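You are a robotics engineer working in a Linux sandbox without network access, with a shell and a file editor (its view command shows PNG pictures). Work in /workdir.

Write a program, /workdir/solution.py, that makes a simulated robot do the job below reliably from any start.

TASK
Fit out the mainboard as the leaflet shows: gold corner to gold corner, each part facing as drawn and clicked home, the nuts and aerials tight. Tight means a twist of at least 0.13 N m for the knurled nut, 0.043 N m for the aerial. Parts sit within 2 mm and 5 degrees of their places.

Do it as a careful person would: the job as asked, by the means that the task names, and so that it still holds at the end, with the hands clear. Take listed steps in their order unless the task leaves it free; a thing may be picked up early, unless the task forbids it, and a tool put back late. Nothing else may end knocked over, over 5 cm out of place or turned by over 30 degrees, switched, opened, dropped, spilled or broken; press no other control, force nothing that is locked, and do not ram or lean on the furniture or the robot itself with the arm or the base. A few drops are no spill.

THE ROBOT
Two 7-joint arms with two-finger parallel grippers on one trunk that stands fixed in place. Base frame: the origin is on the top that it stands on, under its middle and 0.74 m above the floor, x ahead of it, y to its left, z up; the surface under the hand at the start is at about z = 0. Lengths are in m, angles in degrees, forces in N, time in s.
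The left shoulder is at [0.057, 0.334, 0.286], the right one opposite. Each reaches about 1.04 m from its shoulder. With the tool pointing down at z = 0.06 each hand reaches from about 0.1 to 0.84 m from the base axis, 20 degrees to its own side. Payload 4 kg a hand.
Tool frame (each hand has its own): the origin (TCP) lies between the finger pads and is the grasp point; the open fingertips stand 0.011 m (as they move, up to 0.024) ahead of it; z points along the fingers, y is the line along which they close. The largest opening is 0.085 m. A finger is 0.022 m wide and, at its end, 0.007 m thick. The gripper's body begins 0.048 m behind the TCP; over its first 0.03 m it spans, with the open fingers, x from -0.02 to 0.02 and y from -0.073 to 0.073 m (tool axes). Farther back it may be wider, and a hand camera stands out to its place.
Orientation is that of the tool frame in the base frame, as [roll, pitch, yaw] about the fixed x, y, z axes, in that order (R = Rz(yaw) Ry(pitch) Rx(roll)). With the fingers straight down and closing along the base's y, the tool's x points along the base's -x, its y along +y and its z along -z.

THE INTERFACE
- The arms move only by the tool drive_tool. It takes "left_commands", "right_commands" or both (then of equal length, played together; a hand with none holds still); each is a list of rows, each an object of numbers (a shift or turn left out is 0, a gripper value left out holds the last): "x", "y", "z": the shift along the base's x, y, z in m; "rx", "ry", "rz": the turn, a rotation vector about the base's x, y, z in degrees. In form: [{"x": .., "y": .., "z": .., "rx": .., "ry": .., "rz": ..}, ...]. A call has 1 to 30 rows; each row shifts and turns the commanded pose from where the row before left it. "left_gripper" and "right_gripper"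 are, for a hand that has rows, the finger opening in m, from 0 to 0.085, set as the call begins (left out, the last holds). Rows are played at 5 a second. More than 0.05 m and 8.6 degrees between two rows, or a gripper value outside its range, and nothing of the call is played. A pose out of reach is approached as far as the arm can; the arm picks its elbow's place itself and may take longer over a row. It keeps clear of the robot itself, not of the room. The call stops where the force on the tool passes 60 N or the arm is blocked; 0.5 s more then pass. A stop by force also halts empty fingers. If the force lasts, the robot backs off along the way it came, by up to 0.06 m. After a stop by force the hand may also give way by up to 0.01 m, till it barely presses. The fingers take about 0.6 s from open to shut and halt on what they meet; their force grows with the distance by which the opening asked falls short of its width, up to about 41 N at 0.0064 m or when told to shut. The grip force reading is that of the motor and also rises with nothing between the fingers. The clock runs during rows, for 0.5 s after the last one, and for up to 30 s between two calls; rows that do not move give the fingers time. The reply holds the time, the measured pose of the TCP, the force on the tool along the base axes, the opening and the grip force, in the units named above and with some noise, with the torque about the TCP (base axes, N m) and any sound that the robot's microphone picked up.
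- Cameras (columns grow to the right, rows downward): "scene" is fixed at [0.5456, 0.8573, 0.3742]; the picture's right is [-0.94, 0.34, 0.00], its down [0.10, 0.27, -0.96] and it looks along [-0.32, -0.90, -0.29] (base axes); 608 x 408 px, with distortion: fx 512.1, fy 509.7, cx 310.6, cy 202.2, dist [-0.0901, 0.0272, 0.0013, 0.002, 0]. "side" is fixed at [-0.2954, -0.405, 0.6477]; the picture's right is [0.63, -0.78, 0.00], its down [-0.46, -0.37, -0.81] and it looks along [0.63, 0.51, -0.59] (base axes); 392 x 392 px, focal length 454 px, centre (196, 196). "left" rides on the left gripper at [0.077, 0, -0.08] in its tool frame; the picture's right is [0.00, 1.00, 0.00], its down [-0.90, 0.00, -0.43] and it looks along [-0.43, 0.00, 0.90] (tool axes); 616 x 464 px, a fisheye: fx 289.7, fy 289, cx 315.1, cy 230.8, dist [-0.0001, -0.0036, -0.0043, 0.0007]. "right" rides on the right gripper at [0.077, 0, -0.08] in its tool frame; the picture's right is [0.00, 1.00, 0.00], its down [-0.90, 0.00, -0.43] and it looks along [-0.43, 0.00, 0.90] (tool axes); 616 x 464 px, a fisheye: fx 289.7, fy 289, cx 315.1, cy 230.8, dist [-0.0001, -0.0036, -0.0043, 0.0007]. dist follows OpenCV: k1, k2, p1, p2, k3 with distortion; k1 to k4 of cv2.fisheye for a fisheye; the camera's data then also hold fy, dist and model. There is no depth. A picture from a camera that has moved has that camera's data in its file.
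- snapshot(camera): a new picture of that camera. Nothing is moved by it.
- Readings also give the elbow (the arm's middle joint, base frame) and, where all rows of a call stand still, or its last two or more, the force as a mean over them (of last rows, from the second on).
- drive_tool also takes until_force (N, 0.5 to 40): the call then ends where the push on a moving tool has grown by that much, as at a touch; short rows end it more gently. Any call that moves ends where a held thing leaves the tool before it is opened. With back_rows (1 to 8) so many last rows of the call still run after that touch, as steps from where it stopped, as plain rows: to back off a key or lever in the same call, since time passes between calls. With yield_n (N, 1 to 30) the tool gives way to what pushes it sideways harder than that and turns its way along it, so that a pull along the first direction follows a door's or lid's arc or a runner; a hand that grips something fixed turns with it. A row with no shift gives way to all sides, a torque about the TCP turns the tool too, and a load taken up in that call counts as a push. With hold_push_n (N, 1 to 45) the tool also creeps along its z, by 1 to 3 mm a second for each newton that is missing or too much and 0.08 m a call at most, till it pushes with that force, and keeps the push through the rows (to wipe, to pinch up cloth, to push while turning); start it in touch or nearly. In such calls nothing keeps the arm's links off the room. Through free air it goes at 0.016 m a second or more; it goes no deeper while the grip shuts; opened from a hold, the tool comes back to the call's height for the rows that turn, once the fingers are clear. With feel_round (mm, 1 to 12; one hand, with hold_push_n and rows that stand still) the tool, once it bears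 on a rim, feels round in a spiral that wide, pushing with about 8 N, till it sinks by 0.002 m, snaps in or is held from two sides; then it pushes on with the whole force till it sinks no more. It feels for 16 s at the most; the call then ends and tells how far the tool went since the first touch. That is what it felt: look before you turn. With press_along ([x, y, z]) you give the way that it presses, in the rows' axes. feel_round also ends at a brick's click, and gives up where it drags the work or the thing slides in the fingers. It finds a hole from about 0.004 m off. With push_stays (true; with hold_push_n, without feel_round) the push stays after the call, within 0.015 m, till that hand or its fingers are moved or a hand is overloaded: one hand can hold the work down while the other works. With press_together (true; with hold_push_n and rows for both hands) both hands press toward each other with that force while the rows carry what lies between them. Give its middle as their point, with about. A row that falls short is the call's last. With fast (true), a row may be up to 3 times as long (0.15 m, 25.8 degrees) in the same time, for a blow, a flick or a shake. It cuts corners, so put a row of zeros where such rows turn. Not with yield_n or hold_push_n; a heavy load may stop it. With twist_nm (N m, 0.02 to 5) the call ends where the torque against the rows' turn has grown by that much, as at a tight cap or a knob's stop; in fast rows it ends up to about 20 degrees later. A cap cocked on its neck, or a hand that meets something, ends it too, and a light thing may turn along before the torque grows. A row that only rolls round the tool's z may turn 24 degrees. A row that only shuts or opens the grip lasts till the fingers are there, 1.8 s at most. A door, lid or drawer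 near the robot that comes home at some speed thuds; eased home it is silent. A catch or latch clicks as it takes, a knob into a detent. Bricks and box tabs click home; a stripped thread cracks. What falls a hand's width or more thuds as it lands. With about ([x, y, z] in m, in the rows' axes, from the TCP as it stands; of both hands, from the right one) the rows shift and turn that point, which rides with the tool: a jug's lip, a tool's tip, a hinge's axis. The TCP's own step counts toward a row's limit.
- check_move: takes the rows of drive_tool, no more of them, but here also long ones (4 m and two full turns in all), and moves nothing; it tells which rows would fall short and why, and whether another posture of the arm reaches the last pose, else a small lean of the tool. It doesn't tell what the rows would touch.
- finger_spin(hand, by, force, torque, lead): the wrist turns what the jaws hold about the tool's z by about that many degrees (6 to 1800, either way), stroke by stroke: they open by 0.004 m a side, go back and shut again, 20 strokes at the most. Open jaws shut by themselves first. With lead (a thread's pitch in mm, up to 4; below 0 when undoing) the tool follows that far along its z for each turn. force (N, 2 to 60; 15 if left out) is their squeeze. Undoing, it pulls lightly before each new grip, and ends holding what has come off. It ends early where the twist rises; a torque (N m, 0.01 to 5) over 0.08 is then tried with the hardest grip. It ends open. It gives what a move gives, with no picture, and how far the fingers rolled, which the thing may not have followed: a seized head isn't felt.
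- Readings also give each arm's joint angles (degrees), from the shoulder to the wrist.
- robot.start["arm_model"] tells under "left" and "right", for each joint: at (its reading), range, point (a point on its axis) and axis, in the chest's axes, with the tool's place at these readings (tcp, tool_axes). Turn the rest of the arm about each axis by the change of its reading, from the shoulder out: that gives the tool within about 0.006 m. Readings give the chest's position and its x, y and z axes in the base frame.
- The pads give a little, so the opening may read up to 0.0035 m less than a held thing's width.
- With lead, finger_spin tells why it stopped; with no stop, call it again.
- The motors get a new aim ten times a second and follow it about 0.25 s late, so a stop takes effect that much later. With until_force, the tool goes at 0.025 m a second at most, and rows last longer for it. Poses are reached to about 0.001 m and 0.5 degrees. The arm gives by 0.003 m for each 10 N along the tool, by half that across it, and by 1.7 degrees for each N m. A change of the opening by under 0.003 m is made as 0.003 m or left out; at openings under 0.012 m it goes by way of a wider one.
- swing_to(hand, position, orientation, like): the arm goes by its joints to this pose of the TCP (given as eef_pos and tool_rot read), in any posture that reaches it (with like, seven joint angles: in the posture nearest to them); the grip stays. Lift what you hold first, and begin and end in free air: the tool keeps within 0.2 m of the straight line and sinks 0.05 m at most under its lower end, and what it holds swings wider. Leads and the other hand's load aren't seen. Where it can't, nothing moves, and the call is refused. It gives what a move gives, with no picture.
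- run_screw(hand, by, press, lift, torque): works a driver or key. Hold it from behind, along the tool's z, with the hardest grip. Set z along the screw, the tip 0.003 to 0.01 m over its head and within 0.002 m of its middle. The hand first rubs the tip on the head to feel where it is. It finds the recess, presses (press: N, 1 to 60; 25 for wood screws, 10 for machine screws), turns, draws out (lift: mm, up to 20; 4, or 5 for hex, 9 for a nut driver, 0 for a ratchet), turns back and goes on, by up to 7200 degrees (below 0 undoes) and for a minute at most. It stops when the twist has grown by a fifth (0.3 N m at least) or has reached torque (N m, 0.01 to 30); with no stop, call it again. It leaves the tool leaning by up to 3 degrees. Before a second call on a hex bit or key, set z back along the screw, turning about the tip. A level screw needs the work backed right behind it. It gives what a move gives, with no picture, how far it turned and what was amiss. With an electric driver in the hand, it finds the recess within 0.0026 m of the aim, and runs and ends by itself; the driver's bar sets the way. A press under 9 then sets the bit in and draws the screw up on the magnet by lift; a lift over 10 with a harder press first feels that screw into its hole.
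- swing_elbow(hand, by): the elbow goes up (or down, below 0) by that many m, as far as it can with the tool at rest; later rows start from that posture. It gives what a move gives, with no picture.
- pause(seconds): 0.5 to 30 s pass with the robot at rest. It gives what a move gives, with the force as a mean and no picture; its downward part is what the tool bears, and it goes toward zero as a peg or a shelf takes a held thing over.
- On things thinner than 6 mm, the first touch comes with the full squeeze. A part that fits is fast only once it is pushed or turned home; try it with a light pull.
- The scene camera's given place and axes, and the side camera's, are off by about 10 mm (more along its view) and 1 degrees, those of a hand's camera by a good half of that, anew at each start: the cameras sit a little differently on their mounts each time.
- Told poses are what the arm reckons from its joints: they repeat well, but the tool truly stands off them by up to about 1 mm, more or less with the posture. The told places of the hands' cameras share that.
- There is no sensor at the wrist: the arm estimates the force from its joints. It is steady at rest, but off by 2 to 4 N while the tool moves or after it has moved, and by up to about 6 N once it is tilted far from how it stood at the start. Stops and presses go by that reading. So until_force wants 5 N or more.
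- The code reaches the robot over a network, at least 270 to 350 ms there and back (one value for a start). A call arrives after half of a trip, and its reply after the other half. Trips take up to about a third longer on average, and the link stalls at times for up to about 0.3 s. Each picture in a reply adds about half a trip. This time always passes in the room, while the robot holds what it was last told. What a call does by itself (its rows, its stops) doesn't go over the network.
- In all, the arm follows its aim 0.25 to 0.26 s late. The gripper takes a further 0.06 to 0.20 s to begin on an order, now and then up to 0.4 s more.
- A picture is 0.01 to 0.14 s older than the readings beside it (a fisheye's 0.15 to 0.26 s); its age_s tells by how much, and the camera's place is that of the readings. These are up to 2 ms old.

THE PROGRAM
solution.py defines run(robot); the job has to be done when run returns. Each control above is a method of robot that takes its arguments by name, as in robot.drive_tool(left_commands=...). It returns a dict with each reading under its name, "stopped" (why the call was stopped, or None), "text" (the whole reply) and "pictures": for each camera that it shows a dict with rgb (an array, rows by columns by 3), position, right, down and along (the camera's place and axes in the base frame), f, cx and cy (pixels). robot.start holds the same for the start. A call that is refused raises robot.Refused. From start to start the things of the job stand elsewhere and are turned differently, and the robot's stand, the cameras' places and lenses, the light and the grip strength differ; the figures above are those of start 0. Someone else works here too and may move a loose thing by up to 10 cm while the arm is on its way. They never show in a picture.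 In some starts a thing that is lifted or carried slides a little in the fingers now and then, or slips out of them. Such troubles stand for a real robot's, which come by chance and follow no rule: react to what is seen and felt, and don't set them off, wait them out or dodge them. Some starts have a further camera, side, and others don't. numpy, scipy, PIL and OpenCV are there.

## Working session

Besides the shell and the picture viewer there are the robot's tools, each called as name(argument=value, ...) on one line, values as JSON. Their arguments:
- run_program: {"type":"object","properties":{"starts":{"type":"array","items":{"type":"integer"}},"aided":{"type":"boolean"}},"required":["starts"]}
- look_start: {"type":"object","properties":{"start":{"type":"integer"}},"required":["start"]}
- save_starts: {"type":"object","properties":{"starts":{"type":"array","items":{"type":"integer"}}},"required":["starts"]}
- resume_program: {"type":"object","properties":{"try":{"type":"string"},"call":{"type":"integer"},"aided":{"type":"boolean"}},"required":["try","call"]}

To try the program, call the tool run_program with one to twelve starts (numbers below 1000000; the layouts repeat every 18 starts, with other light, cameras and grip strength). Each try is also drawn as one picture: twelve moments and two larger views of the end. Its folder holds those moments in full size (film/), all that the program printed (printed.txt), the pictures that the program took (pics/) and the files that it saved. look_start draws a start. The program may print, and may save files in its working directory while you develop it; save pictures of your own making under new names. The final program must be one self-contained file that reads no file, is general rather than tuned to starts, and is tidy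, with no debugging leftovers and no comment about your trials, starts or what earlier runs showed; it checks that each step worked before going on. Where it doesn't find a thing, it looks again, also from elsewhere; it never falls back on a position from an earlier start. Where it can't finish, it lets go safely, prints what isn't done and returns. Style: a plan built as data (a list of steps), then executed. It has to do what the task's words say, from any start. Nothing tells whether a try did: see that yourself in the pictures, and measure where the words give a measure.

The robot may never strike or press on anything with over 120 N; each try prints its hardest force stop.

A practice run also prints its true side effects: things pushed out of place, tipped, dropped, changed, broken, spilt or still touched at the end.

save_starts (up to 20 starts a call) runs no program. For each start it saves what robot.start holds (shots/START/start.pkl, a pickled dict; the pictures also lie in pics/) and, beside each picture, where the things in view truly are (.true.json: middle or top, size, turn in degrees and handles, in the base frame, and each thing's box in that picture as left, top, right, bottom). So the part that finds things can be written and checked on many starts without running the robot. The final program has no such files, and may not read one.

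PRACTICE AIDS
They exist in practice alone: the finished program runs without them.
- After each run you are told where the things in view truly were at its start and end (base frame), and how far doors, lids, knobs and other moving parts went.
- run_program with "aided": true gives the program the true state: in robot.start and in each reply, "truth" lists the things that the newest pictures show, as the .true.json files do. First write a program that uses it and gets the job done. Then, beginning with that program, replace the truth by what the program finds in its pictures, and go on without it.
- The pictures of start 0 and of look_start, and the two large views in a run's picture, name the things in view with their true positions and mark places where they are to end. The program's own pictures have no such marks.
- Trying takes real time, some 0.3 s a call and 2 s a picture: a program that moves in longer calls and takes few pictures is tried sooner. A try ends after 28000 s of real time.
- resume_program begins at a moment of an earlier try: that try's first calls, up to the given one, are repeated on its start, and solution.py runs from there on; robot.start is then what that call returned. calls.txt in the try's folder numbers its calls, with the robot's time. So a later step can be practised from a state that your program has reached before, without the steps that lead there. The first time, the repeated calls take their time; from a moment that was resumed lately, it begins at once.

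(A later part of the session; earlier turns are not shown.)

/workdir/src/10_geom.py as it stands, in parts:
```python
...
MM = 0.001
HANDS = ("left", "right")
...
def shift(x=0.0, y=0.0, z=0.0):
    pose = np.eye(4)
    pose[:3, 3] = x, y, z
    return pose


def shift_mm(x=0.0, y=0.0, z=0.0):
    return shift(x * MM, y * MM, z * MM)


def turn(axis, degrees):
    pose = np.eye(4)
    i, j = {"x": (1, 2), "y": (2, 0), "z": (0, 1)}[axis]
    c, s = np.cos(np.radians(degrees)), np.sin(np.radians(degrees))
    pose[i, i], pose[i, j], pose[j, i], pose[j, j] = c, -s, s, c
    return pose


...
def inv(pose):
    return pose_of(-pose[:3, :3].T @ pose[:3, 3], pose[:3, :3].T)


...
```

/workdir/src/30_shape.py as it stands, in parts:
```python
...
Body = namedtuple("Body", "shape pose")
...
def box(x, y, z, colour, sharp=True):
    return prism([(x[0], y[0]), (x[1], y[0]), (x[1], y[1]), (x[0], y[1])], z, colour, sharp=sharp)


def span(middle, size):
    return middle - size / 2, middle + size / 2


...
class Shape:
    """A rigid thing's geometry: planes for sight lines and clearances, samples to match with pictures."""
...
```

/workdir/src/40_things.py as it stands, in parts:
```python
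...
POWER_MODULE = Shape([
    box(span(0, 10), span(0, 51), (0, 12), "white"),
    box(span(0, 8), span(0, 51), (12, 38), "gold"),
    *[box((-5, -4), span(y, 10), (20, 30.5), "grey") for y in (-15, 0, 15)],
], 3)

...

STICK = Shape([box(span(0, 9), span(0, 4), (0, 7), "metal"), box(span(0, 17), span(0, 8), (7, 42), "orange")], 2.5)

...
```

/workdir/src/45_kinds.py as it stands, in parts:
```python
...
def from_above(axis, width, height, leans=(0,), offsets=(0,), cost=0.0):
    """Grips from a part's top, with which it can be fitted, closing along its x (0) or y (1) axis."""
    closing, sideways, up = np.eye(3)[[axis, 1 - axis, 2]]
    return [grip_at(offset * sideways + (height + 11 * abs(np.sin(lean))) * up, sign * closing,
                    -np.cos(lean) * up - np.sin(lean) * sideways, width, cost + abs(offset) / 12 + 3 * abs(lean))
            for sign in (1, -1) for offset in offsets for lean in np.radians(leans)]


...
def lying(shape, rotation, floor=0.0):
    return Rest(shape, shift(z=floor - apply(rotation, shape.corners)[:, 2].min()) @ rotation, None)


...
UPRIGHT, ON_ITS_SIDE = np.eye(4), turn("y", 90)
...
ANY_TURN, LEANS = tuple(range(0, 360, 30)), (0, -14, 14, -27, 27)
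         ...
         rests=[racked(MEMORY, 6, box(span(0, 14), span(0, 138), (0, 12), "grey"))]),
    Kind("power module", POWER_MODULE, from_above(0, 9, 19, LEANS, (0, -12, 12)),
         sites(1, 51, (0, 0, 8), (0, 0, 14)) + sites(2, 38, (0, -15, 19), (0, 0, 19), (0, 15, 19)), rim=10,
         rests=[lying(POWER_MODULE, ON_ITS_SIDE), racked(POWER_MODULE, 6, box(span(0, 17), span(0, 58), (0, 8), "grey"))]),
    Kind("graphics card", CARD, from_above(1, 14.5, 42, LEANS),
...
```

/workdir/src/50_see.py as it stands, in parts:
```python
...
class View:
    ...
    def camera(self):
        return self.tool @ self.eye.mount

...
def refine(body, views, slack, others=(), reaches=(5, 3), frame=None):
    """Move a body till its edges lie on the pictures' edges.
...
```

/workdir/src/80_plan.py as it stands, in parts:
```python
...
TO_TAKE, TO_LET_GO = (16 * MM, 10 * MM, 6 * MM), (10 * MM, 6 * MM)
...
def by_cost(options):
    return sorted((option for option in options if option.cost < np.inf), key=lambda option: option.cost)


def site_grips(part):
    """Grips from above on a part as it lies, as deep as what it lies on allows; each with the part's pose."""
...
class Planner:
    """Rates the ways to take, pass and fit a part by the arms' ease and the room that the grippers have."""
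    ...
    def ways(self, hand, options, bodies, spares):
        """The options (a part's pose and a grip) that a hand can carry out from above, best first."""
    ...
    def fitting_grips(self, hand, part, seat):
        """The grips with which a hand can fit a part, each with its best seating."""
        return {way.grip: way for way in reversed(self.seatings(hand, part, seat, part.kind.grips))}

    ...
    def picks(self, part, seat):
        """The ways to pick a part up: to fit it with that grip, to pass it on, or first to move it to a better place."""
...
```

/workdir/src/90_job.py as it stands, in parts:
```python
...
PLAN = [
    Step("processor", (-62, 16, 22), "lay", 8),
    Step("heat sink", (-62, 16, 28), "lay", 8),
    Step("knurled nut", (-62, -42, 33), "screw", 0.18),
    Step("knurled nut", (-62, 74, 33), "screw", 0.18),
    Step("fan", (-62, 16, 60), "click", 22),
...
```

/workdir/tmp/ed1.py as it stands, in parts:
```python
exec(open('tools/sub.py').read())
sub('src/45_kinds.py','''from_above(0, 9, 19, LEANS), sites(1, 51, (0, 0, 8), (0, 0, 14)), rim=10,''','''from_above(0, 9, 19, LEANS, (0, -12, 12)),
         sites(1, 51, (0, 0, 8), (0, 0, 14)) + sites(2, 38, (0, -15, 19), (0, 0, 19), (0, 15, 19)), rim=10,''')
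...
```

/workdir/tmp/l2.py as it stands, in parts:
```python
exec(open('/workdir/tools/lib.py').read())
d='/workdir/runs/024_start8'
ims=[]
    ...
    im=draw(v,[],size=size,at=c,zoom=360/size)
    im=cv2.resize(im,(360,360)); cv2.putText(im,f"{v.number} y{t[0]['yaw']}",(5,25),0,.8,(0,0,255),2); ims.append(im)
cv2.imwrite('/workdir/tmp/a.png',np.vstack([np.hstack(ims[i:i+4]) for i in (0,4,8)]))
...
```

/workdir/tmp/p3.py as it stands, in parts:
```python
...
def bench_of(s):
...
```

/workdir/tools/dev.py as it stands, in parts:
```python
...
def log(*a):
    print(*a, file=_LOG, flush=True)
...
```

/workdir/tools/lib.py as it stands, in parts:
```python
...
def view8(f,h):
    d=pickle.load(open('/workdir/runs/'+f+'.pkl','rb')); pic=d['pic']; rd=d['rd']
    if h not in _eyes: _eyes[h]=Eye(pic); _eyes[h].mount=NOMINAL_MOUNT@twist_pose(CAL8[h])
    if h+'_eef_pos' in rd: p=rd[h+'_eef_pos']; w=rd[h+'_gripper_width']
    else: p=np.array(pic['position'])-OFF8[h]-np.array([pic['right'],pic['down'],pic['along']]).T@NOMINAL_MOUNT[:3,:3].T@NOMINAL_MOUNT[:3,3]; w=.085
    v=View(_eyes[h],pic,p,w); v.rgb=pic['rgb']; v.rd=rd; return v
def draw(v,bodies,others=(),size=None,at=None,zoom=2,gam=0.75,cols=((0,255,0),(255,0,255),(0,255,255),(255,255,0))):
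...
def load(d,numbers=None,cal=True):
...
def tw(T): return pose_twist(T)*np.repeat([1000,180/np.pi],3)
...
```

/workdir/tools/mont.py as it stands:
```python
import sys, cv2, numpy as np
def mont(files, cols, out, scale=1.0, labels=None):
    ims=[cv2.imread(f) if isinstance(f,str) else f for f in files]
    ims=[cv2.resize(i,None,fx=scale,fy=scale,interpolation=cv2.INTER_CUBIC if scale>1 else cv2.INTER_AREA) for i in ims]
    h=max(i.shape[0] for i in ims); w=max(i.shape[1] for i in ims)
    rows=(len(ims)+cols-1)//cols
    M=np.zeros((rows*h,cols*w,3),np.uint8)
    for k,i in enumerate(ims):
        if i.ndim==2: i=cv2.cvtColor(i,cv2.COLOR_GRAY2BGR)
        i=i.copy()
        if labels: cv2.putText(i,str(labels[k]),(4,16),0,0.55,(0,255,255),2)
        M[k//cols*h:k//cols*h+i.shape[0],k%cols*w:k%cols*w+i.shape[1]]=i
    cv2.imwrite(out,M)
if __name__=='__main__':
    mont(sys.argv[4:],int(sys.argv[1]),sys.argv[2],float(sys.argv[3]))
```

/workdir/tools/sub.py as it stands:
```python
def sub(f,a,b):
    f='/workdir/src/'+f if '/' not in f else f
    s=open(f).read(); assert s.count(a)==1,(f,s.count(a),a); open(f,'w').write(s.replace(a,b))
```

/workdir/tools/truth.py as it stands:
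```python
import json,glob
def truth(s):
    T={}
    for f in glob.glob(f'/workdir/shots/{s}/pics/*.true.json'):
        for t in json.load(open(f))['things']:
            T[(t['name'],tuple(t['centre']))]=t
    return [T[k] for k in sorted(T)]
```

View /workdir/tmp/a.png

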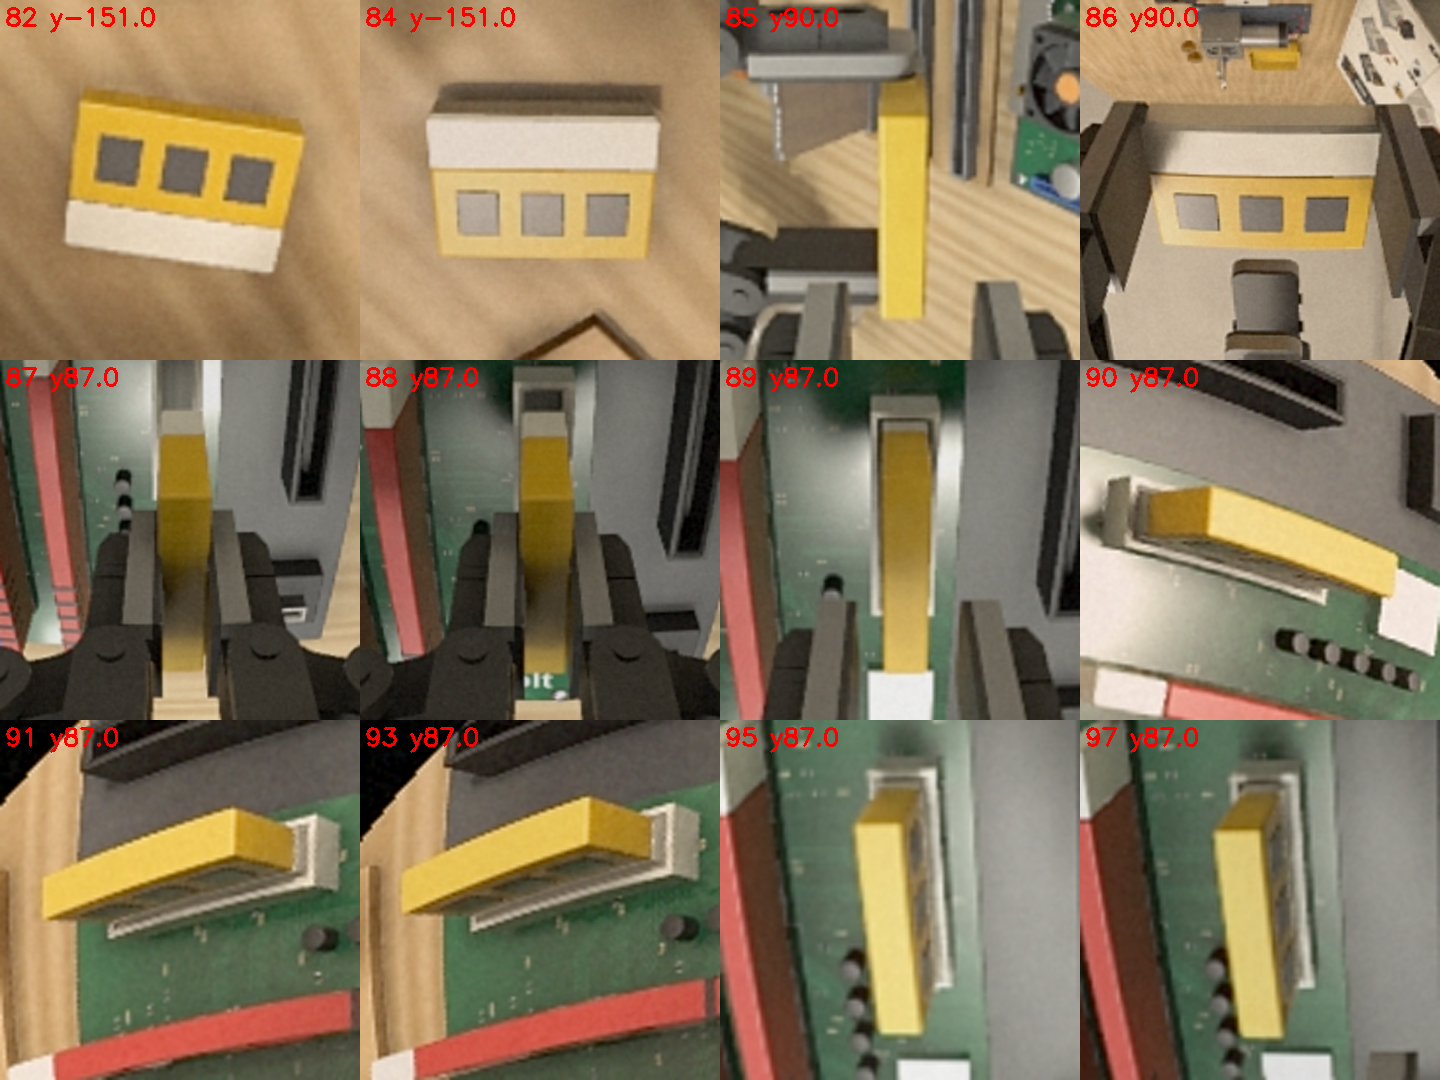

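```bash
cd /workdir && grep -v '^    \|^  look' runs/024_start19/log.txt | sed -n '/STEP.*power/,$p' | cut -c1-200 | head -50; echo; grep -v '^    \|^  look' runs/024_start18/log.txt | sed -n '/STEP.*aerial/,$p' | cut -c1-200 | head -44; for s in 8 18 20 21 22; do grep -h 'held.*\(power\|stick\)' runs/024_start$s/log.txt | cut -c1-190; done
```

```text
STEP Step(kind='power module', seat=(63, 35, 20), action='click', amount=30)
PICK power module 5.3 0.8 left 67 [0.48 0.24 0.03] [ 0.   -0.26 -0.97] pass
FIT hover power module v82 s0.54 o0.47 c0.63 at [482. 241.   8.] err [-0.5 -0.6 -0.7] yaw -179 tilt 99/101
MEETING -0.4 [ 0.    0.67 -0.74] [ 0.   -0.67 -0.74]
FIT held 0.41 [0.41 0.32 0.21 0.18 0.14 0.17 0.3 ] d[-1.64  0.2   1.66 -0.02  2.92 -0.04] power module v84 s0.55 o0.41 c0.72 at [379. -13. 263.] err [ 0.4 -1.8 -0.2] yaw 180 tilt 45/47
FIT taker [0.32 1.16 0.06] power module v83 s0.53 o0.43 c0.65 at [380. -12. 263.] err [ 0.7 -0.7 -0.2] yaw -179 tilt 47/47
FIT held 0.24 [0.21 0.18 0.12 0.13 0.13 0.12 0.24] d[ 0.11 -0.08 -2.98 -0.06 -0.04 -0.12] power module v85 s0.27 o0.13 c0.57 at [304. -17.  92.] err [-0.5  1.   4. ] yaw -180 tilt 0/0
TROUBLE it is not to be seen in the fingers as it should be
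FIT held 0.22 [0.22 0.2  0.14 0.12 0.12 0.09 0.22] d[ 0.05  0.09 -0.05 -0.06 -0.21 -0.08] power module v86 s0.22 o0.13 c0.38 at [ 408. -255.   69.] err [0.1 1.5 1. ] yaw -180 tilt 0/0
TROUBLE it is not to be seen in the fingers as it should be
FIT held 0.24 [0.24 0.2  0.14 0.13 0.12 0.1  0.22] d[-0.29  0.09 -1.57 -0.05  0.15 -0.09] power module v87 s0.24 o0.16 c0.36 at [ 408. -257.   71.] err [0.4 0.5 1.8] yaw -180 tilt 0/0
TROUBLE it is not to be seen in the fingers as it should be
FIT held 0.23 [0.23 0.19 0.14 0.12 0.12 0.1  0.22] d[-0.29  0.1  -1.58 -0.05  0.15 -0.08] power module v88 s0.23 o0.16 c0.36 at [ 408. -256.   71.] err [-0.   0.7  2. ] yaw 180 tilt 0/0
TROUBLE it is not to be seen in the fingers as it should be
FIT held 0.23 [0.23 0.19 0.14 0.13 0.12 0.1  0.21] d[-0.28  0.1  -1.44 -0.05  0.17 -0.08] power module v89 s0.23 o0.16 c0.35 at [ 408. -256.   71.] err [0.7 1.  1.7] yaw -180 tilt 0/0
TROUBLE it is not to be seen in the fingers as it should be
FIT held 0.24 [0.24 0.19 0.14 0.13 0.13 0.1  0.22] d[-0.26  0.09 -1.5  -0.05  0.21 -0.1 ] power module v90 s0.24 o0.16 c0.36 at [ 408. -256.   70.] err [0.3 0.7 2.3] yaw -180 tilt 0/0
TROUBLE it is not to be seen in the fingers as it should be
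FIT held 0.25 [0.25 0.21 0.2  0.18 0.14 0.13 0.2 ] d[ 0.27  0.09  0.76 -0.07  0.08 -0.03] power module v91 s0.25 o0.17 c0.35 at [ 408. -256.   69.] err [0.4 1.1 3.8] yaw 180 tilt 0/0
BOARD v92 s0.57 [ 0.43  1.01 -0.02  0.01  0.11  0.16]
PICK power module 0.0 0.0 right 25 [ 0.41 -0.26  0.05] [-0.  0. -1.] fit
FIT hover power module v94 s0.28 o0.23 c0.33 at [ 409. -256.   23.] err [1.  1.2 4.4] yaw 179 tilt 0/0
TROUBLE it is no longer where it was

STEP Step(kind='aerial', seat=(-114, -12, 33.6), action='screw', amount=0.06)
PICK aerial 12.5 0.0 left 28 [0.42 0.36 0.08] [ 0.  0. -1.] move
FIT hover aerial v104 s0.51 o0.45 c0.59 at [418. 364.  41.] err [ 0.3 -0.2 -0.2] yaw 10 tilt 0/0
FIT held 0.42 [0.42 0.38 0.25 0.26 0.26 0.18 0.39] d[-0.16  0.11 -0.28 -0.12 -0.26 -0.  ] aerial v105 s0.42 o0.28 c0.64 at [375. -64.  85.] err [-0.2  0.3  0.3] yaw 10 tilt 0/0
PICK aerial 1.4 0.0 right 28 [ 0.38 -0.06  0.07] [-0. -0. -1.] fit
FIT hover aerial v106 s0.44 o0.37 c0.52 at [377. -65.  35.] err [ 0.3 -1.1  0.3] yaw 160 tilt 0/0
TROUBLE the right arm was stopped on its way: stopped in row 8 (right hand): the held thing left the tool; the commanded pose is now the measured one
BOARD v107 s0.52 [ 0.14  0.57 -0.23  0.04 -0.03 -0.02]
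FIND aerial v[112, 113] guess 0.66 close 0.67 o0.51 c0.80 at [332.  31.   5.] err [ 0.7  0.7 -0.6] yaw -180 tilt 91/90
PICK aerial 12.5 0.0 left 28 [0.44 0.32 0.08] [ 0.  0. -1.] move
FIT hover aerial v114 s0.48 o0.44 c0.52 at [442. 319.  41.] err [-0.6 -0.6  0.2] yaw 86 tilt 0/0
FIT held 0.42 [0.42 0.4  0.26 0.26 0.26 0.2  0.39] d[-0.1   0.1   0.07 -0.1  -0.23 -0.  ] aerial v115 s0.42 o0.28 c0.63 at [376. -65.  85.] err [-1.   0.4 -0.1] yaw 87 tilt 0/0
PICK aerial 1.4 0.0 right 28 [ 0.38 -0.06  0.07] [-0. -0. -1.] fit
FIT hover aerial v116 s0.45 o0.38 c0.54 at [378. -64.  35.] err [ 0.7 -0.9  0.1] yaw 116 tilt 0/0
FIT held 0.45 [0.45 0.39 0.26 0.25 0.23 0.17 0.41] d[-0.31 -0.04 -0.94  0.   -0.73 -0.  ] aerial v117 s0.45 o0.31 c0.66 at [188. 159. 118.] err [ 0.  -0.2  1. ] yaw 116 tilt 1/0
BOARD v117 s0.57 [-0.26  0.01  0.03  0.03  0.03  0.14]
FIT held 0.45 [0.45 0.42 0.28 0.29 0.3  0.29 0.41] d[-0.04 -0.01  0.1  -0.03 -0.1  -0.  ] aerial v118 s0.45 o0.31 c0.67 at [188. 158.  89.] err [-0.2 -0.1  0.7] yaw 117 tilt 0/1
BOARD v118 s0.57 [-0.33 -0.04  0.2  -0.02  0.05 -0.05]
GAP 2.7
GAP 1.2
GAP 1.7
GAP 1.5
BOARD v119 s0.48 [ 0.28  0.1   0.02 -0.01 -0.03 -0.04]
FIT home [ 0.15  0.75 -1.08  0.68 -0.86  0.03] aerial v119 s0.39 o0.34 c0.46 at [188. 157.  68.] err [ 0.1 -0.7 -1. ] yaw 114 tilt 1/0
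STEP Step(kind='aerial', seat=(-114, 62, 33.6), action='screw', amount=0.06)
TROUBLE no hand can take it
BOARD v120 s0.51 [ 0.08 -0.16 -0.53  0.04 -0.07 -0.07]
TROUBLE no hand can take it
BOARD v122 s0.53 [ 0.06  0.03  0.05  0.02 -0.07  0.01]
TROUBLE no hand can take it
BOARD v124 s0.52 [-0.05  0.06  0.04  0.02 -0.05 -0.  ]
TROUBLE no hand can take it
BOARD v126 s0.53 [ 0.08 -0.07 -0.13  0.03 -0.01 -0.01]
TROUBLE no hand can take it
BOARD v128 s0.53 [ 0.    0.01  0.02  0.02 -0.02  0.03]
TROUBLE no hand can take it
BOARD v130 s0.51 [ 0.03  0.01 -0.03  0.   -0.03 -0.02]
TROUBLE no hand can take it
FIT held 0.49 [0.49 0.24 0.25 0.09 0.12 0.11 0.27] d[-0.37 -0.08  0.46 -0.    0.59  0.08] power module v86 s0.63 o0.55 c0.72 at [380. -13. 263.] err [ 0.1 -0.9  0.5] yaw -180 tilt 45/45
FIT held 0.28 [0.28 0.25 0.2  0.18 0.18 0.14 0.26] d[-0.15  0.03 -1.16 -0.03 -0.06  0.03] power module v87 s0.28 o0.18 c0.42 at [348. -68.  90.] err [0.2 0.1 1.9] yaw 180 tilt 0/0
FIT held 0.27 [0.27 0.25 0.18 0.17 0.16 0.15 0.24] d[ 0.1   0.11 -0.47  0.    0.23  0.11] power module v88 s0.27 o0.19 c0.40 at [349. -67.  63.] err [ 0.1 -0.2  2.6] yaw -180 tilt 0/0
FIT held 0.29 [0.29 0.19 0.19 0.18 0.18 0.18 0.24] d[-0.   -0.07  0.09  0.02  0.   -0.01] boot stick v99 s0.29 o0.18 c0.46 at [ 256. -110.   90.] err [ 1.1  0.5 -1.1] yaw 1 tilt 0/2
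FIT held 0.35 [0.35 0.23 0.23 0.2  0.18 0.21 0.24] d[ 0.08 -0.1   0.05 -0.    0.35 -0.01] boot stick v100 s0.35 o0.28 c0.44 at [ 257. -108.   62.] err [ 1.5  0.5 -0.9] yaw 1 tilt 0/2
FIT held 0.49 [0.49 0.25 0.25 0.11 0.13 0.09 0.46] d[-1.09  0.29  0.02 -0.04  0.74 -0.11] power module v86 s0.65 o0.55 c0.75 at [382. -13. 264.] err [-0.3 -1.2  0.5] yaw 179 tilt 46/45
FIT held 0.26 [0.26 0.22 0.2  0.18 0.18 0.14 0.22] d[-0.07  0.2   0.71 -0.04  0.02  0.06] power module v87 s0.26 o0.19 c0.35 at [230. -21.  89.] err [0.5 0.2 1.8] yaw 179 tilt 0/0
FIT held 0.27 [0.27 0.25 0.2  0.14 0.14 0.12 0.23] d[-0.08  0.12  0.91 -0.06  0.21  0.02] power module v88 s0.27 o0.19 c0.39 at [230. -20.  61.] err [ 0.2 -0.2  0.4] yaw 180 tilt 0/0
FIT held 0.35 [0.35 0.32 0.25 0.24 0.28 0.19 0.3 ] d[ 0.09  0.03  0.96 -0.   -0.01  0.01] boot stick v101 s0.35 o0.20 c0.61 at [138. -65.  89.] err [ 1.  -0.4 -2. ] yaw 0 tilt 0/4
FIT held 0.39 [0.39 0.35 0.29 0.31 0.25 0.25 0.32] d[ 0.02  0.03  0.13 -0.01  0.09  0.01] boot stick v102 s0.39 o0.23 c0.67 at [139. -65.  61.] err [ 1.   0.4 -1.7] yaw 1 tilt 0/3
FIT held 0.49 [0.49 0.23 0.23 0.11 0.14 0.11 0.26] d[-0.75  0.11 -0.16 -0.04  0.68 -0.01] power module v76 s0.67 o0.58 c0.77 at [380. -15. 264.] err [-0.4 -1.1  0.9] yaw -180 tilt 46/45
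FIT held 0.31 [0.31 0.3  0.25 0.22 0.22 0.22 0.28] d[ 0.26  0.04  0.66 -0.06  0.1   0.07] power module v77 s0.31 o0.21 c0.46 at [337. -18.  89.] err [-0.2  0.6  1. ] yaw 180 tilt 0/1
FIT held 0.33 [0.33 0.3  0.24 0.19 0.2  0.18 0.27] d[-0.08  0.02  1.17 -0.03  0.21  0.06] power module v78 s0.33 o0.24 c0.47 at [338. -18.  61.] err [-0.1  1.3  0.1] yaw 180 tilt 0/1
FIT held 0.40 [0.4  0.35 0.28 0.24 0.23 0.2  0.25] d[-0.   -0.08  0.83  0.   -0.09 -0.01] boot stick v89 s0.40 o0.23 c0.70 at [243. -57.  89.] err [-0.4 -0.  -1.9] yaw -2 tilt 0/2
FIT held 0.46 [0.46 0.3  0.3  0.25 0.25 0.24 0.29] d[ 0.04 -0.02  0.2  -0.    0.28 -0.01] boot stick v90 s0.46 o0.32 c0.66 at [243. -59.  62.] err [ 0.2 -0.8 -2.2] yaw -2 tilt 1/1
FIT held 0.50 [0.5  0.24 0.16 0.15 0.12 0.13 0.22] d[-0.46 -0.01  0.17 -0.05  0.03  0.09] power module v86 s0.67 o0.60 c0.74 at [380. -15. 262.] err [ 0.3 -1.1  1. ] yaw -180 tilt 53/53
FIT held 0.29 [0.29 0.26 0.21 0.2  0.19 0.16 0.27] d[-0.22  0.14 -1.64  0.02  0.07  0.07] power module v87 s0.29 o0.21 c0.41 at [ 336. -123.   92.] err [1.5 0.1 5. ] yaw -180 tilt 0/0
FIT held 0.29 [0.29 0.26 0.25 0.17 0.16 0.14 0.26] d[ 0.04  0.08 -0.3   0.02  0.26  0.07] power module v88 s0.29 o0.21 c0.40 at [ 336. -123.   62.] err [ 0.6 -0.2  4.3] yaw 180 tilt 1/1
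FIT held 0.36 [0.36 0.22 0.24 0.22 0.18 0.22 0.33] d[-0.21  0.03 -0.56 -0.05 -0.21  0.01] boot stick v99 s0.36 o0.21 c0.63 at [ 245. -168.   91.] err [ 1.4 -0.4 -1.3] yaw -1 tilt 0/2
FIT held 0.37 [0.37 0.26 0.3  0.31 0.24 0.24 0.28] d[ 0.15 -0.05  0.12 -0.05  0.71  0.  ] boot stick v100 s0.37 o0.23 c0.58 at [ 246. -169.   62.] err [ 1.9 -0.  -0.4] yaw -1 tilt 1/2
FIT held 0.50 [0.5  0.25 0.24 0.12 0.16 0.15 0.22] d[-0.55  0.08  0.3   0.01  1.03 -0.02] power module v82 s0.67 o0.56 c0.80 at [380. -14. 263.] err [ 0.3 -1.   0.9] yaw 180 tilt 46/45
FIT held 0.26 [0.26 0.23 0.16 0.17 0.16 0.15 0.26] d[-0.06  0.21 -1.1   0.05  0.04  0.1 ] power module v83 s0.26 o0.20 c0.34 at [308. -69.  92.] err [ 0.5 -0.8  2.6] yaw -180 tilt 0/0
FIT held 0.26 [0.26 0.23 0.19 0.14 0.13 0.11 0.22] d[ 0.07  0.08 -0.65  0.07  0.29 -0.01] power module v84 s0.26 o0.21 c0.31 at [308. -68.  63.] err [ 1.  -0.6  3.2] yaw 179 tilt 0/0
FIT held 0.38 [0.38 0.33 0.23 0.23 0.22 0.17 0.28] d[-0.   -0.08  1.   -0.02 -0.03 -0.  ] boot stick v95 s0.38 o0.22 c0.66 at [ 217. -113.   90.] err [ 0.2  0.  -2. ] yaw -1 tilt 0/2
FIT held 0.41 [0.41 0.28 0.3  0.31 0.21 0.22 0.3 ] d[ 0.06 -0.03  0.24 -0.03  0.56  0.  ] boot stick v96 s0.41 o0.26 c0.66 at [ 216. -113.   62.] err [ 0.5 -0.1 -1.9] yaw -1 tilt 0/2
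```

```bash
cd /workdir && cat > tmp/l3.py <<'EOF'
exec(open('/workdir/tools/lib.py').read())
ims=[]
def add(d,n,name,S,flip=0,zoom=None):
    v=load('/workdir/runs/'+d,[n])[0]
    t=[t for t in v.truth if t['name']==name][0]
    c=np.array(t['centre']); dist=np.linalg.norm(c-v.camera[:3,3])
    size=int(np.clip(0.075/dist*290,40,240)); 
    b=Body(S,shift(*c)@turn('z',t['yaw']+flip)@shift(*-S.middle))
    for bodies in ([],[b]):
        im=cv2.resize(draw(v,bodies,size=size,at=c,zoom=360/size),(360,360)); cv2.putText(im,f"{v.number}",(5,25),0,.8,(0,0,255),2); ims.append(im)
add('024_start19',85,'power module',POWER_MODULE); add('024_start19',94,'power module',POWER_MODULE)
add('024_start8',98,'boot stick',STICK); add('024_start8',100,'boot stick',STICK)
add('024_start8',101,'boot stick',STICK); add('024_start20',90,'boot stick',STICK)
cv2.imwrite('/workdir/tmp/a.png',np.vstack([np.hstack(ims[i:i+4]) for i in (0,4,8)]))
v=load('/workdir/runs/024_start8',[101])[0]; print([t for t in v.truth if t['name'] in('boot stick',)])
EOF
python3 tmp/l3.py; grep -B12 -A3 'held thing left' runs/024_start18/log.txt | cut -c1-220 | head -24; grep -A14 'FIT taker.*power' runs/024_start8/log.txt | cut -c1-200
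```

```text
[{'name': 'boot stick', 'centre': [0.256, -0.11, 0.043], 'size': [0.017, 0.008, 0.042], 'yaw': -94.0, 'tilt': 0, 'foot_top_z': [0.022, 0.064]}]
    2002 swing r n0  p[375.9 -64.4 329.7] q[ 37  14  -4  86   1  80 -71] Fz2.6 w84.9 
    2004 drive r n1 {'right_gripper': 0.028} p[376.2 -64.7 329.8] q[ 37  14  -4  86   1  80 -71] Fz2.6 w28.1 
    2006 drive r n6  p[376.4 -63.8 121.3] q[ 39  28  -1 108   0  44 -70] Fz3.0 w28.1 
  look 106 right
FIT hover aerial v106 s0.44 o0.37 c0.52 at [377. -65.  35.] err [ 0.3 -1.1  0.3] yaw 160 tilt 0/0
    2010 drive r n2  p[377.  -65.  102.1] q[ 39  30  -1 110   1  41 -70] Fz2.4 w28.1 
    2011 drive r n2  p[377.1 -65.1 102.5] q[ 39  30  -1 110   0  40 -70] Fz2.8 w28.1 
    2013 drive r n3 {'until_force': 8} p[377.5 -65.2  70.1] q[ 39  34  -1 111   1  36 -70] Fz2.7 w28.1 
    2014 drive r n2  p[377.6 -65.3  70.5] q[ 39  33  -1 112   1  34 -70] Fz3.4 w28.1 
    2016 drive r n2  p[377.2 -65.3  70.4] q[ 39  34  -1 111   0  35 -70] Fz3.5 w28.1 
    2017 drive r n1 {'right_gripper': 0.0} p[377.3 -65.2  70.5] q[ 39  34  -1 111   1  35 -70] Fz2.3 w12.0 
    2019 drive r n6  p[376.9 -64.7 100.4] q[ 39  30  -1 110   1  40 -70] Fz1.1 w12.0 
    2022 drive r n12  p[248.2  86.5 210.3] q[ 60  26  -9  92   4  63 -80] Fz2.8 w0.0 heard: thud|stopped in row 8 (right hand): the held thing left the tool; the commanded pose is now the measured one
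TROUBLE the right arm was stopped on its way: stopped in row 8 (right hand): the held thing left the tool; the commanded pose is now the measured one
    2023 drive r n1 {'right_gripper': 0.022} p[248.   86.9 210.6] q[ 60  26  -9  92   4  63 -80] Fz2.1 w22.1 
    2025 drive r n5  p[248.1  86.5 260.1] q[ 59  23  -9  87   4  71 -79] Fz0.1 w22.1 
    2027 drive r n1 {'right_gripper': 0.085} p[248.1  86.5 260. ] q[ 60  23  -9  87   4  71 -79] Fz0.0 w84.9 
FIT taker [-0.01 -0.14 -0.01] power module v85 s0.55 o0.45 c0.66 at [380. -13. 263.] err [ 0.1 -1.1  0.5] yaw 180 tilt 46/45
    1656 drive r n2  p[379.6 -52.9 302.4] q[ 38   9  32 117 -58  64  25] Fz-0.8 w21.5 
    1658 drive r n3 {'until_force': 8} p[379.9 -30.6 280. ] q[ 39  12  30 119 -63  60  28] Fz1.9 w21.5 
    1660 drive r n2  p[380.3 -29.8 280.5] q[ 39  13  30 119 -63  61  29] Fz-1.7 w21.5 
    1661 drive r n2  p[380.1 -30.6 280.6] q[ 39  12  30 119 -62  60  28] Fz-2.2 w21.5 
    1662 drive r n2  p[379.9 -30.1 280. ] q[ 39  12  30 119 -63  60  28] Fz-0.7 w21.5 
    1664 drive r n1 {'right_gripper': 0.0} p[379.9 -29.9 280.1] q[ 39  12  30 119 -63  60  28] Fz0.3 w9.9 
    1665 drive l n1 {'left_gripper': 0.061000000000000006} p[380.2   8.2 267.9] q[  6  15 -14 117 -57  48 -69] Fz-1.2 w61.1 
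    1667 drive l n8  p[380.   78.6 339.1] q[ -2   6  -8 112 -49  66 -74] Fz-1.8 w61.1 
    1672 swing l n0  p[299.2 559.7 360.1] q[-14   2  32  95  -2  83   6] Fz-1.4 w61.1 
    1676 drive r n11  p[348.2 -68.1 112.1] q[ 63  28  29 114 -20  42 -25] Fz0.3 w9.9 
  look 87 right
FIT held 0.28 [0.28 0.25 0.2  0.18 0.18 0.14 0.26] d[-0.15  0.03 -1.16 -0.03 -0.06  0.03] power module v87 s0.28 o0.18 c0.42 at [348. -68.  90.] err [0.2 0.1 1.9] yaw 180 tilt 0/0
BOARD v87 s0.55 [ 0.04  0.14  0.69 -0.03 -0.07  0.16]
    1679 drive r n2  p[348.9 -67.2  84.8] q[ 61  31  27 116 -23  38 -23] Fz-0.4 w9.9 
```

View /workdir/tmp/a.png

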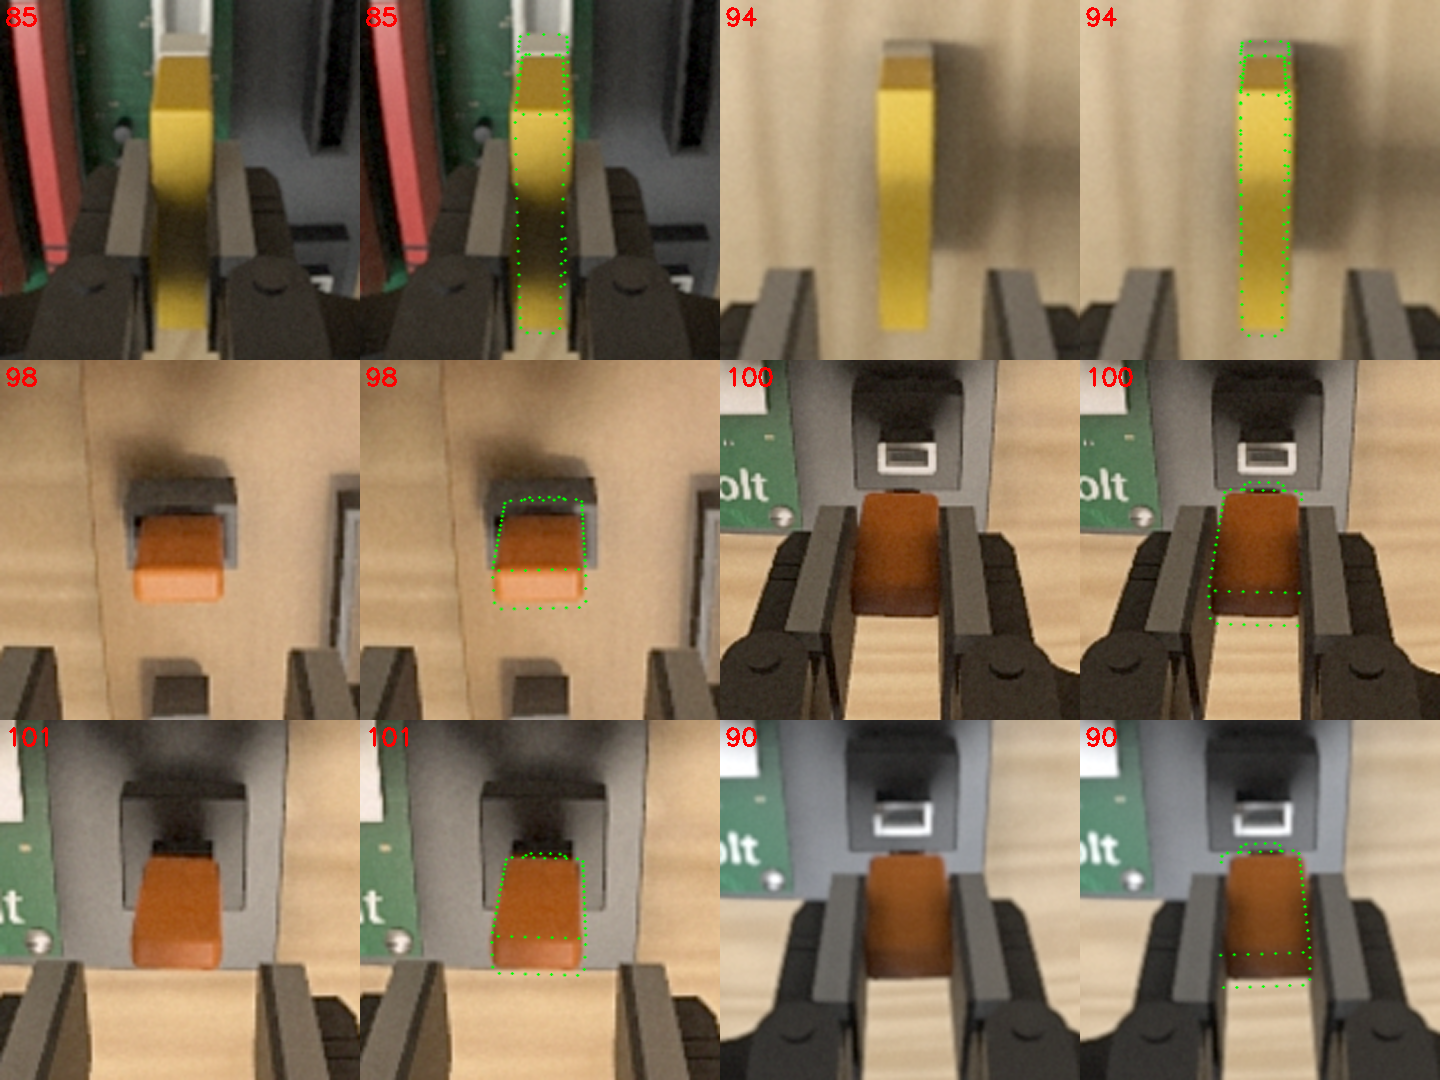

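```bash
cd /workdir && cat > tools/dims.py <<'EOF'
exec(open('/workdir/tools/lib.py').read())
import re
def samples(name,pat,dirs):
    out=[]
    for d in dirs:
        ns=sorted({int(m) for l in open(d+'/log.txt') if l.startswith('FIT') and pat in l for m in re.findall(r' v(\d+) ',l)})
        for v in load(d,ns):
            ts=[t for t in v.truth if t['name']==name and t['tilt']<6]
            if ts:
                t=min(ts,key=lambda t:np.linalg.norm(np.array(t['centre'])-v.tool[:3,3])); out.append((v,t))
    return out
def ev(S,data,mid,verbose=False):
    sc=[];er=[]
    for v,t in data:
        P=shift(*t['centre'])@turn('z',t['yaw'])@shift(*-np.array(mid)*MM)
        f=refine(Body(S,P),[v],(0.8,0.8,0.8,1,1,1),(),(4,2)); sc.append((f.score,f.outline,f.colour)); er.append(tw(inv(P)@f.pose)[:3])
    if verbose: print(np.array(sc).T, np.mean(er,0))
    return np.mean(sc,0)
def descend(make,p,data,mid,step=0.5,rounds=2):
    p=dict(p); best=ev(make(**p),data,mid)[1]
    for r in range(rounds):
        for k in p:
            for s in (step,-step):
                while True:
                    q=dict(p); q[k]+=s; e=ev(make(**q),data,mid)[1]
                    if e>best+1e-3: p,best=q,e
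                    else: break
        print(p,best)
    return p
EOF
cat > tmp/d1.py <<'EOF'
exec(open('/workdir/tools/dims.py').read())
dirs=glob.glob('/workdir/runs/024_*')
data=samples('power module','power',dirs)[:24]
def make(t=10,l=51,top=38,pt=10,pl=51,ph=12):
    return Shape([box(span(0,pt),span(0,pl),(0,ph),"white"),box(span(0,t),span(0,l),(ph,top),"gold")],3)
print(len(data),ev(POWER_MODULE,data,(0,0,19)))
p=descend(make,dict(t=9.6,l=50,top=38,pt=10,pl=51,ph=12),data,(0,0,19)); ev(make(**p),data,(0,0,19),True)
data=samples('boot stick','stick',dirs)
def make(w=17,t=8,top=42,low=7):
    return Shape([box(span(0,9),span(0,4),(0,low),"any",sharp=False),box(span(0,w),span(0,t),(low,top),"orange")],2.5)
print(len(data),ev(STICK,data,(0,0,21)))
p=descend(make,dict(w=17,t=8,top=42,low=7),data,(0,0,21)); ev(make(**p),data,(0,0,21),True)
EOF
timeout 550 python3 tmp/d1.py; cat tmp/p3.py
```

```text
24 [0.32 0.22 0.48]
{'t': 10.1, 'l': 49.5, 'top': 38, 'pt': 10, 'pl': 51, 'ph': 12.5} 0.4796199653613383
{'t': 10.1, 'l': 49.5, 'top': 38, 'pt': 10, 'pl': 51, 'ph': 12.5} 0.4796199653613383
[[0.52 0.47 0.71 0.48 0.46 0.74 0.39 0.43 0.72 0.78 0.46 0.48 0.74 0.49 0.47 0.76 0.53 0.49 0.47 0.47 0.46 0.47 0.44 0.53]
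 [0.48 0.43 0.62 0.45 0.46 0.62 0.36 0.41 0.64 0.67 0.4  0.43 0.61 0.42 0.41 0.66 0.46 0.44 0.41 0.42 0.41 0.42 0.37 0.52]
 [0.56 0.51 0.81 0.5  0.47 0.88 0.41 0.44 0.82 0.91 0.53 0.55 0.91 0.57 0.53 0.86 0.6  0.56 0.55 0.54 0.53 0.53 0.52 0.53]] [-0.21 -0.04 -0.14]
22 [0.38 0.27 0.54]
{'w': 15.5, 't': 6.5, 'top': 42, 'low': 7} 0.42426101770806124
{'w': 15.5, 't': 6.5, 'top': 42, 'low': 7} 0.42426101770806124
[[0.47 0.52 0.5  0.61 0.5  0.37 0.38 0.5  0.45 0.48 0.5  0.5  0.49 0.51 0.48 0.54 0.59 0.44 0.52 0.51 0.64 0.62]
 [0.35 0.41 0.37 0.59 0.39 0.32 0.32 0.56 0.31 0.37 0.36 0.55 0.32 0.43 0.41 0.58 0.5  0.3  0.4  0.38 0.64 0.48]
 [0.64 0.65 0.68 0.64 0.64 0.44 0.44 0.45 0.66 0.62 0.69 0.45 0.73 0.6  0.56 0.5  0.71 0.64 0.68 0.7  0.64 0.81]] [ 0.08  0.3  -0.21]
exec(open('/workdir/tools/lib.py').read())
def trace(*a): pass
PO=pickle.load(open('tmp/poses.pkl','rb'))
class R: pass
def bench_of(s):
    d=sdir(s); robot=R(); robot.start=pickle.load(open(f'/workdir/shots/{s%18}/start.pkl','rb')); rig=Rig(robot); b=Bench(rig,[])
    b.board=pickle.load(open(d+'/cal.pkl','rb'))['left'][1]; b.overview=load(d)
    for n,P in PO[s]:
        K=KINDS[KN[n]]; p=Part(K,levelled(Body(K.shape,P)))
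        if n=='power module': p.pose=search(K.rests[:1],b.overview,middle_of(p.body),0.02,[Body(BOARD,b.board)])[0].fit.pose; p.pose=levelled(p.body)
        if K.rests[0].holder: p.holder=Body(K.rests[0].holder,p.pose)
        b.parts.append(p)
    b.chart(); return b
if __name__=='__main__':
  for s in map(int,sys.argv[1:]):
    b=bench_of(s); pl=Planner(b); out=[]; t=time.time()
    for st in PLAN:
      for rep in range(3):
        ps=by_cost(k for p in b.parts if p.kind.name==st.kind and p.pose is not None for k in pl.picks(p,shift_mm(*st.seat)))
        if not ps: out.append(st.kind[:4]+' NONE'); break
        k=ps[0]; w=k.way; lean=np.degrees(np.arccos(min(1,-w.pose[2,2])))
        out.append(f"{st.kind[:2]} {dict(fit='',move='MOVE')[k.aim]+w.hand[0] if k.aim!='pass' else w.hand[0].upper()}{w.cost:.1f}+{k.cost-w.cost-dict(fit=0,move=12).get(k.aim,5):.1f}{f'/{lean:.0f}' if lean>3 else ''}{f'w{w.grip.width*1000:.0f}' if st.kind[0]=='p' and st.kind[1]=='o' else ''}")
        if k.aim=='move': k.part.pose=k.then.place; out.append(str(k.then.place[:2,3])); continue
        k.part.pose=None; k.part.seat=shift_mm(*st.seat); break
    print(s%18,' '.join(out),f'{time.time()-t:.0f}s',flush=True)
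```

```bash
cd /workdir && cat > tmp/e1.py <<'EOF'
exec(open('/workdir/tools/sub.py').read())
sub('40_things.py','''    box(span(0, 8), span(0, 51), (12, 38), "gold"),
    *[box((-5, -4), span(y, 10), (20, 30.5), "grey") for y in (-15, 0, 15)],
''','''    box(span(0, 10), span(0, 49.6), (12, 38), "gold"),
    *[box(span(0, 10.2), span(y, 10), (20, 30.5), "grey") for y in (-15, 0, 15)],
''')
sub('40_things.py','STICK = Shape([box(span(0, 9), span(0, 4), (0, 7), "metal"), box(span(0, 17), span(0, 8), (7, 42), "orange")], 2.5)',
 'STICK = Shape([box(span(0, 9), span(0, 4), (0, 7), "any"), box(span(0, 15.8), span(0, 6.8), (7, 42), "orange")], 2.5)')
sub('45_kinds.py','from_above(0, 9, 19, LEANS','from_above(0, 10, 19, LEANS')
sub('45_kinds.py','lying(POWER_MODULE, ON_ITS_SIDE)','lying(POWER_MODULE, inv(ON_ITS_SIDE))')
EOF
python3 tmp/e1.py; cat > tmp/t1.py <<'EOF'
exec(open('/workdir/tools/lib.py').read())
for s in range(18):
    T=truth(s); 
    print(s,[(t['name'][:5],t['centre'],t['yaw'],t['tilt']) for t in T if t['name'] in('power module','boot stick','mainboard test stand')])
EOF
python3 tmp/t1.py
cat > tmp/p5.py <<'EOF'
__name__='x'
exec(open('/workdir/tmp/p3.py').read())
b=bench_of(18); pl=Planner(b)
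for st in PLAN[:-1]:
    p=[p for p in b.parts if p.kind.name==st.kind and p.seat is None][0]; p.pose=None; p.seat=shift_mm(*st.seat)
p=[p for p in b.parts if p.seat is None][0]
seat=shift_mm(*PLAN[-1].seat)
for yaw in (0,90,180,270):
    p.pose=shift(.331,.03,.006)@turn('z',yaw)@turn('y',90)@shift_mm(z=-35)
    aside=by_cost(way for hand in HANDS for way in pl.ways(hand,site_grips(p),b.bodies(),TO_TAKE))
    print(yaw,len(aside),[(w.hand[0],round(w.cost,1)) for w in aside[:12]],{h:len(pl.fitting_grips(h,p,seat)) for h in HANDS},[(k.aim,k.way.hand,round(k.cost,1)) for k in pl.picks(p,seat)[:4]])
EOF
python3 tmp/p5.py
```

```text
0 [('boot ', [0.359, 0.358, 0.027], -90.0, 2), ('mainb', [0.195, 0.044, 0.021], -91.0, 0), ('power', [0.383, 0.178, 0.005], 85.0, 90)]
1 [('boot ', [0.359, 0.208, 0.027], -90.0, 2), ('mainb', [0.254, -0.07, 0.021], 19.0, 0), ('power', [0.482, 0.242, 0.009], 90.0, 101)]
2 [('boot ', [0.359, 0.308, 0.027], -90.0, 2), ('mainb', [0.307, 0.047, 0.021], -95.0, 0), ('power', [0.52, 0.354, 0.005], -93.0, 90)]
3 [('boot ', [0.359, 0.208, 0.027], -90.0, 2), ('mainb', [0.303, -0.06, 0.021], -91.0, 0), ('power', [0.344, 0.267, 0.005], -107.0, 90)]
4 [('boot ', [0.359, 0.258, 0.027], -90.0, 2), ('mainb', [0.275, -0.005, 0.021], -92.0, 0), ('power', [0.487, 0.341, 0.005], 119.0, 90)]
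5 [('boot ', [0.309, 0.258, 0.027], -90.0, 2), ('mainb', [0.186, -0.009, 0.021], -102.0, 0), ('power', [0.49, 0.305, 0.005], -64.0, 90)]
6 [('boot ', [0.359, 0.408, 0.027], -90.0, 2), ('mainb', [0.33, 0.124, 0.021], -89.0, 0), ('power', [0.14, 0.117, 0.005], -180.0, 90)]
7 [('boot ', [0.359, 0.308, 0.027], -90.0, 2), ('mainb', [0.235, -0.003, 0.021], -172.0, 0), ('power', [0.15, 0.206, 0.005], -106.0, 90)]
8 [('boot ', [0.359, 0.258, 0.027], -90.0, 2), ('mainb', [0.317, -0.003, 0.021], -93.0, 0), ('power', [0.411, 0.343, 0.005], 158.0, 90)]
9 [('boot ', [0.359, 0.308, 0.027], -90.0, 2), ('mainb', [0.26, 0.009, 0.021], 163.0, 0), ('power', [0.385, 0.37, 0.005], -50.0, 90)]
10 [('boot ', [0.359, 0.208, 0.027], -90.0, 2), ('mainb', [0.229, -0.055, 0.021], -112.0, 0), ('power', [0.138, 0.202, 0.005], -13.0, 90)]
11 [('boot ', [0.359, 0.308, 0.027], -90.0, 2), ('mainb', [0.236, 0.08, 0.021], -169.0, 0), ('power', [0.289, 0.355, 0.005], -52.0, 90)]
12 [('boot ', [0.309, 0.158, 0.027], -90.0, 2), ('mainb', [0.274, -0.111, 0.021], -93.0, 0), ('power', [0.216, 0.208, 0.005], -67.0, 90)]
13 [('boot ', [0.359, 0.308, 0.027], -90.0, 2), ('mainb', [0.324, 0.04, 0.021], -87.0, 0), ('power', [0.152, 0.147, 0.005], -130.0, 90)]
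14 [('boot ', [0.359, 0.208, 0.027], -90.0, 2), ('mainb', [0.319, -0.058, 0.021], -89.0, 0), ('power', [0.535, 0.251, 0.005], -21.0, 90)]
15 [('boot ', [0.359, 0.308, 0.027], -90.0, 2), ('mainb', [0.249, 0.038, 0.021], 5.0, 0), ('power', [0.566, 0.32, 0.005], -96.0, 90)]
16 [('boot ', [0.359, 0.308, 0.027], -90.0, 2), ('mainb', [0.318, 0.039, 0.021], -91.0, 0), ('power', [0.567, 0.365, 0.005], -176.0, 90)]
17 [('boot ', [0.309, 0.358, 0.027], -90.0, 2), ('mainb', [0.26, 0.095, 0.021], -89.0, 0), ('power', [0.4, 0.449, 0.005], -109.0, 90)]
0 32 [('l', np.float64(0.1)), ('l', np.float64(0.1)), ('l', np.float64(0.1)), ('l', np.float64(0.1)), ('r', np.float64(0.6)), ('r', np.float64(0.6)), ('r', np.float64(0.6)), ('r', np.float64(0.6)), ('l', np.float64(1.0)), ('l', np.float64(1.0)), ('l', np.float64(1.1)), ('l', np.float64(1.1))] {'left': 2, 'right': 2} [('pass', 'right', np.float64(5.9)), ('pass', 'right', np.float64(5.9)), ('pass', 'left', np.float64(6.0)), ('pass', 'left', np.float64(6.0))]
90 40 [('l', np.float64(0.2)), ('l', np.float64(0.2)), ('r', np.float64(0.5)), ('r', np.float64(0.5)), ('r', np.float64(1.0)), ('r', np.float64(1.0)), ('l', np.float64(1.0)), ('l', np.float64(1.0)), ('l', np.float64(1.2)), ('l', np.float64(1.2)), ('r', np.float64(1.5)), ('r', np.float64(1.5))] {'left': 2, 'right': 2} [('pass', 'right', np.float64(5.9)), ('pass', 'right', np.float64(5.9)), ('pass', 'left', np.float64(6.0)), ('pass', 'left', np.float64(6.0))]
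180 36 [('l', np.float64(0.1)), ('l', np.float64(0.1)), ('l', np.float64(0.1)), ('l', np.float64(0.1)), ('r', np.float64(0.5)), ('r', np.float64(0.5)), ('r', np.float64(0.5)), ('r', np.float64(0.5)), ('l', np.float64(1.1)), ('l', np.float64(1.1)), ('l', np.float64(1.1)), ('l', np.float64(1.1))] {'left': 2, 'right': 2} [('pass', 'right', np.float64(5.9)), ('pass', 'right', np.float64(5.9)), ('pass', 'left', np.float64(6.0)), ('pass', 'left', np.float64(6.0))]
270 40 [('l', np.float64(0.1)), ('l', np.float64(0.1)), ('r', np.float64(0.7)), ('r', np.float64(0.7)), ('r', np.float64(1.1)), ('r', np.float64(1.1)), ('l', np.float64(1.1)), ('l', np.float64(1.1)), ('l', np.float64(1.2)), ('l', np.float64(1.2)), ('l', np.float64(1.4)), ('l', np.float64(1.4))] {'left': 2, 'right': 2} [('pass', 'right', np.float64(6.0)), ('pass', 'right', np.float64(6.0)), ('pass', 'left', np.float64(6.1)), ('pass', 'left', np.float64(6.1))]
```

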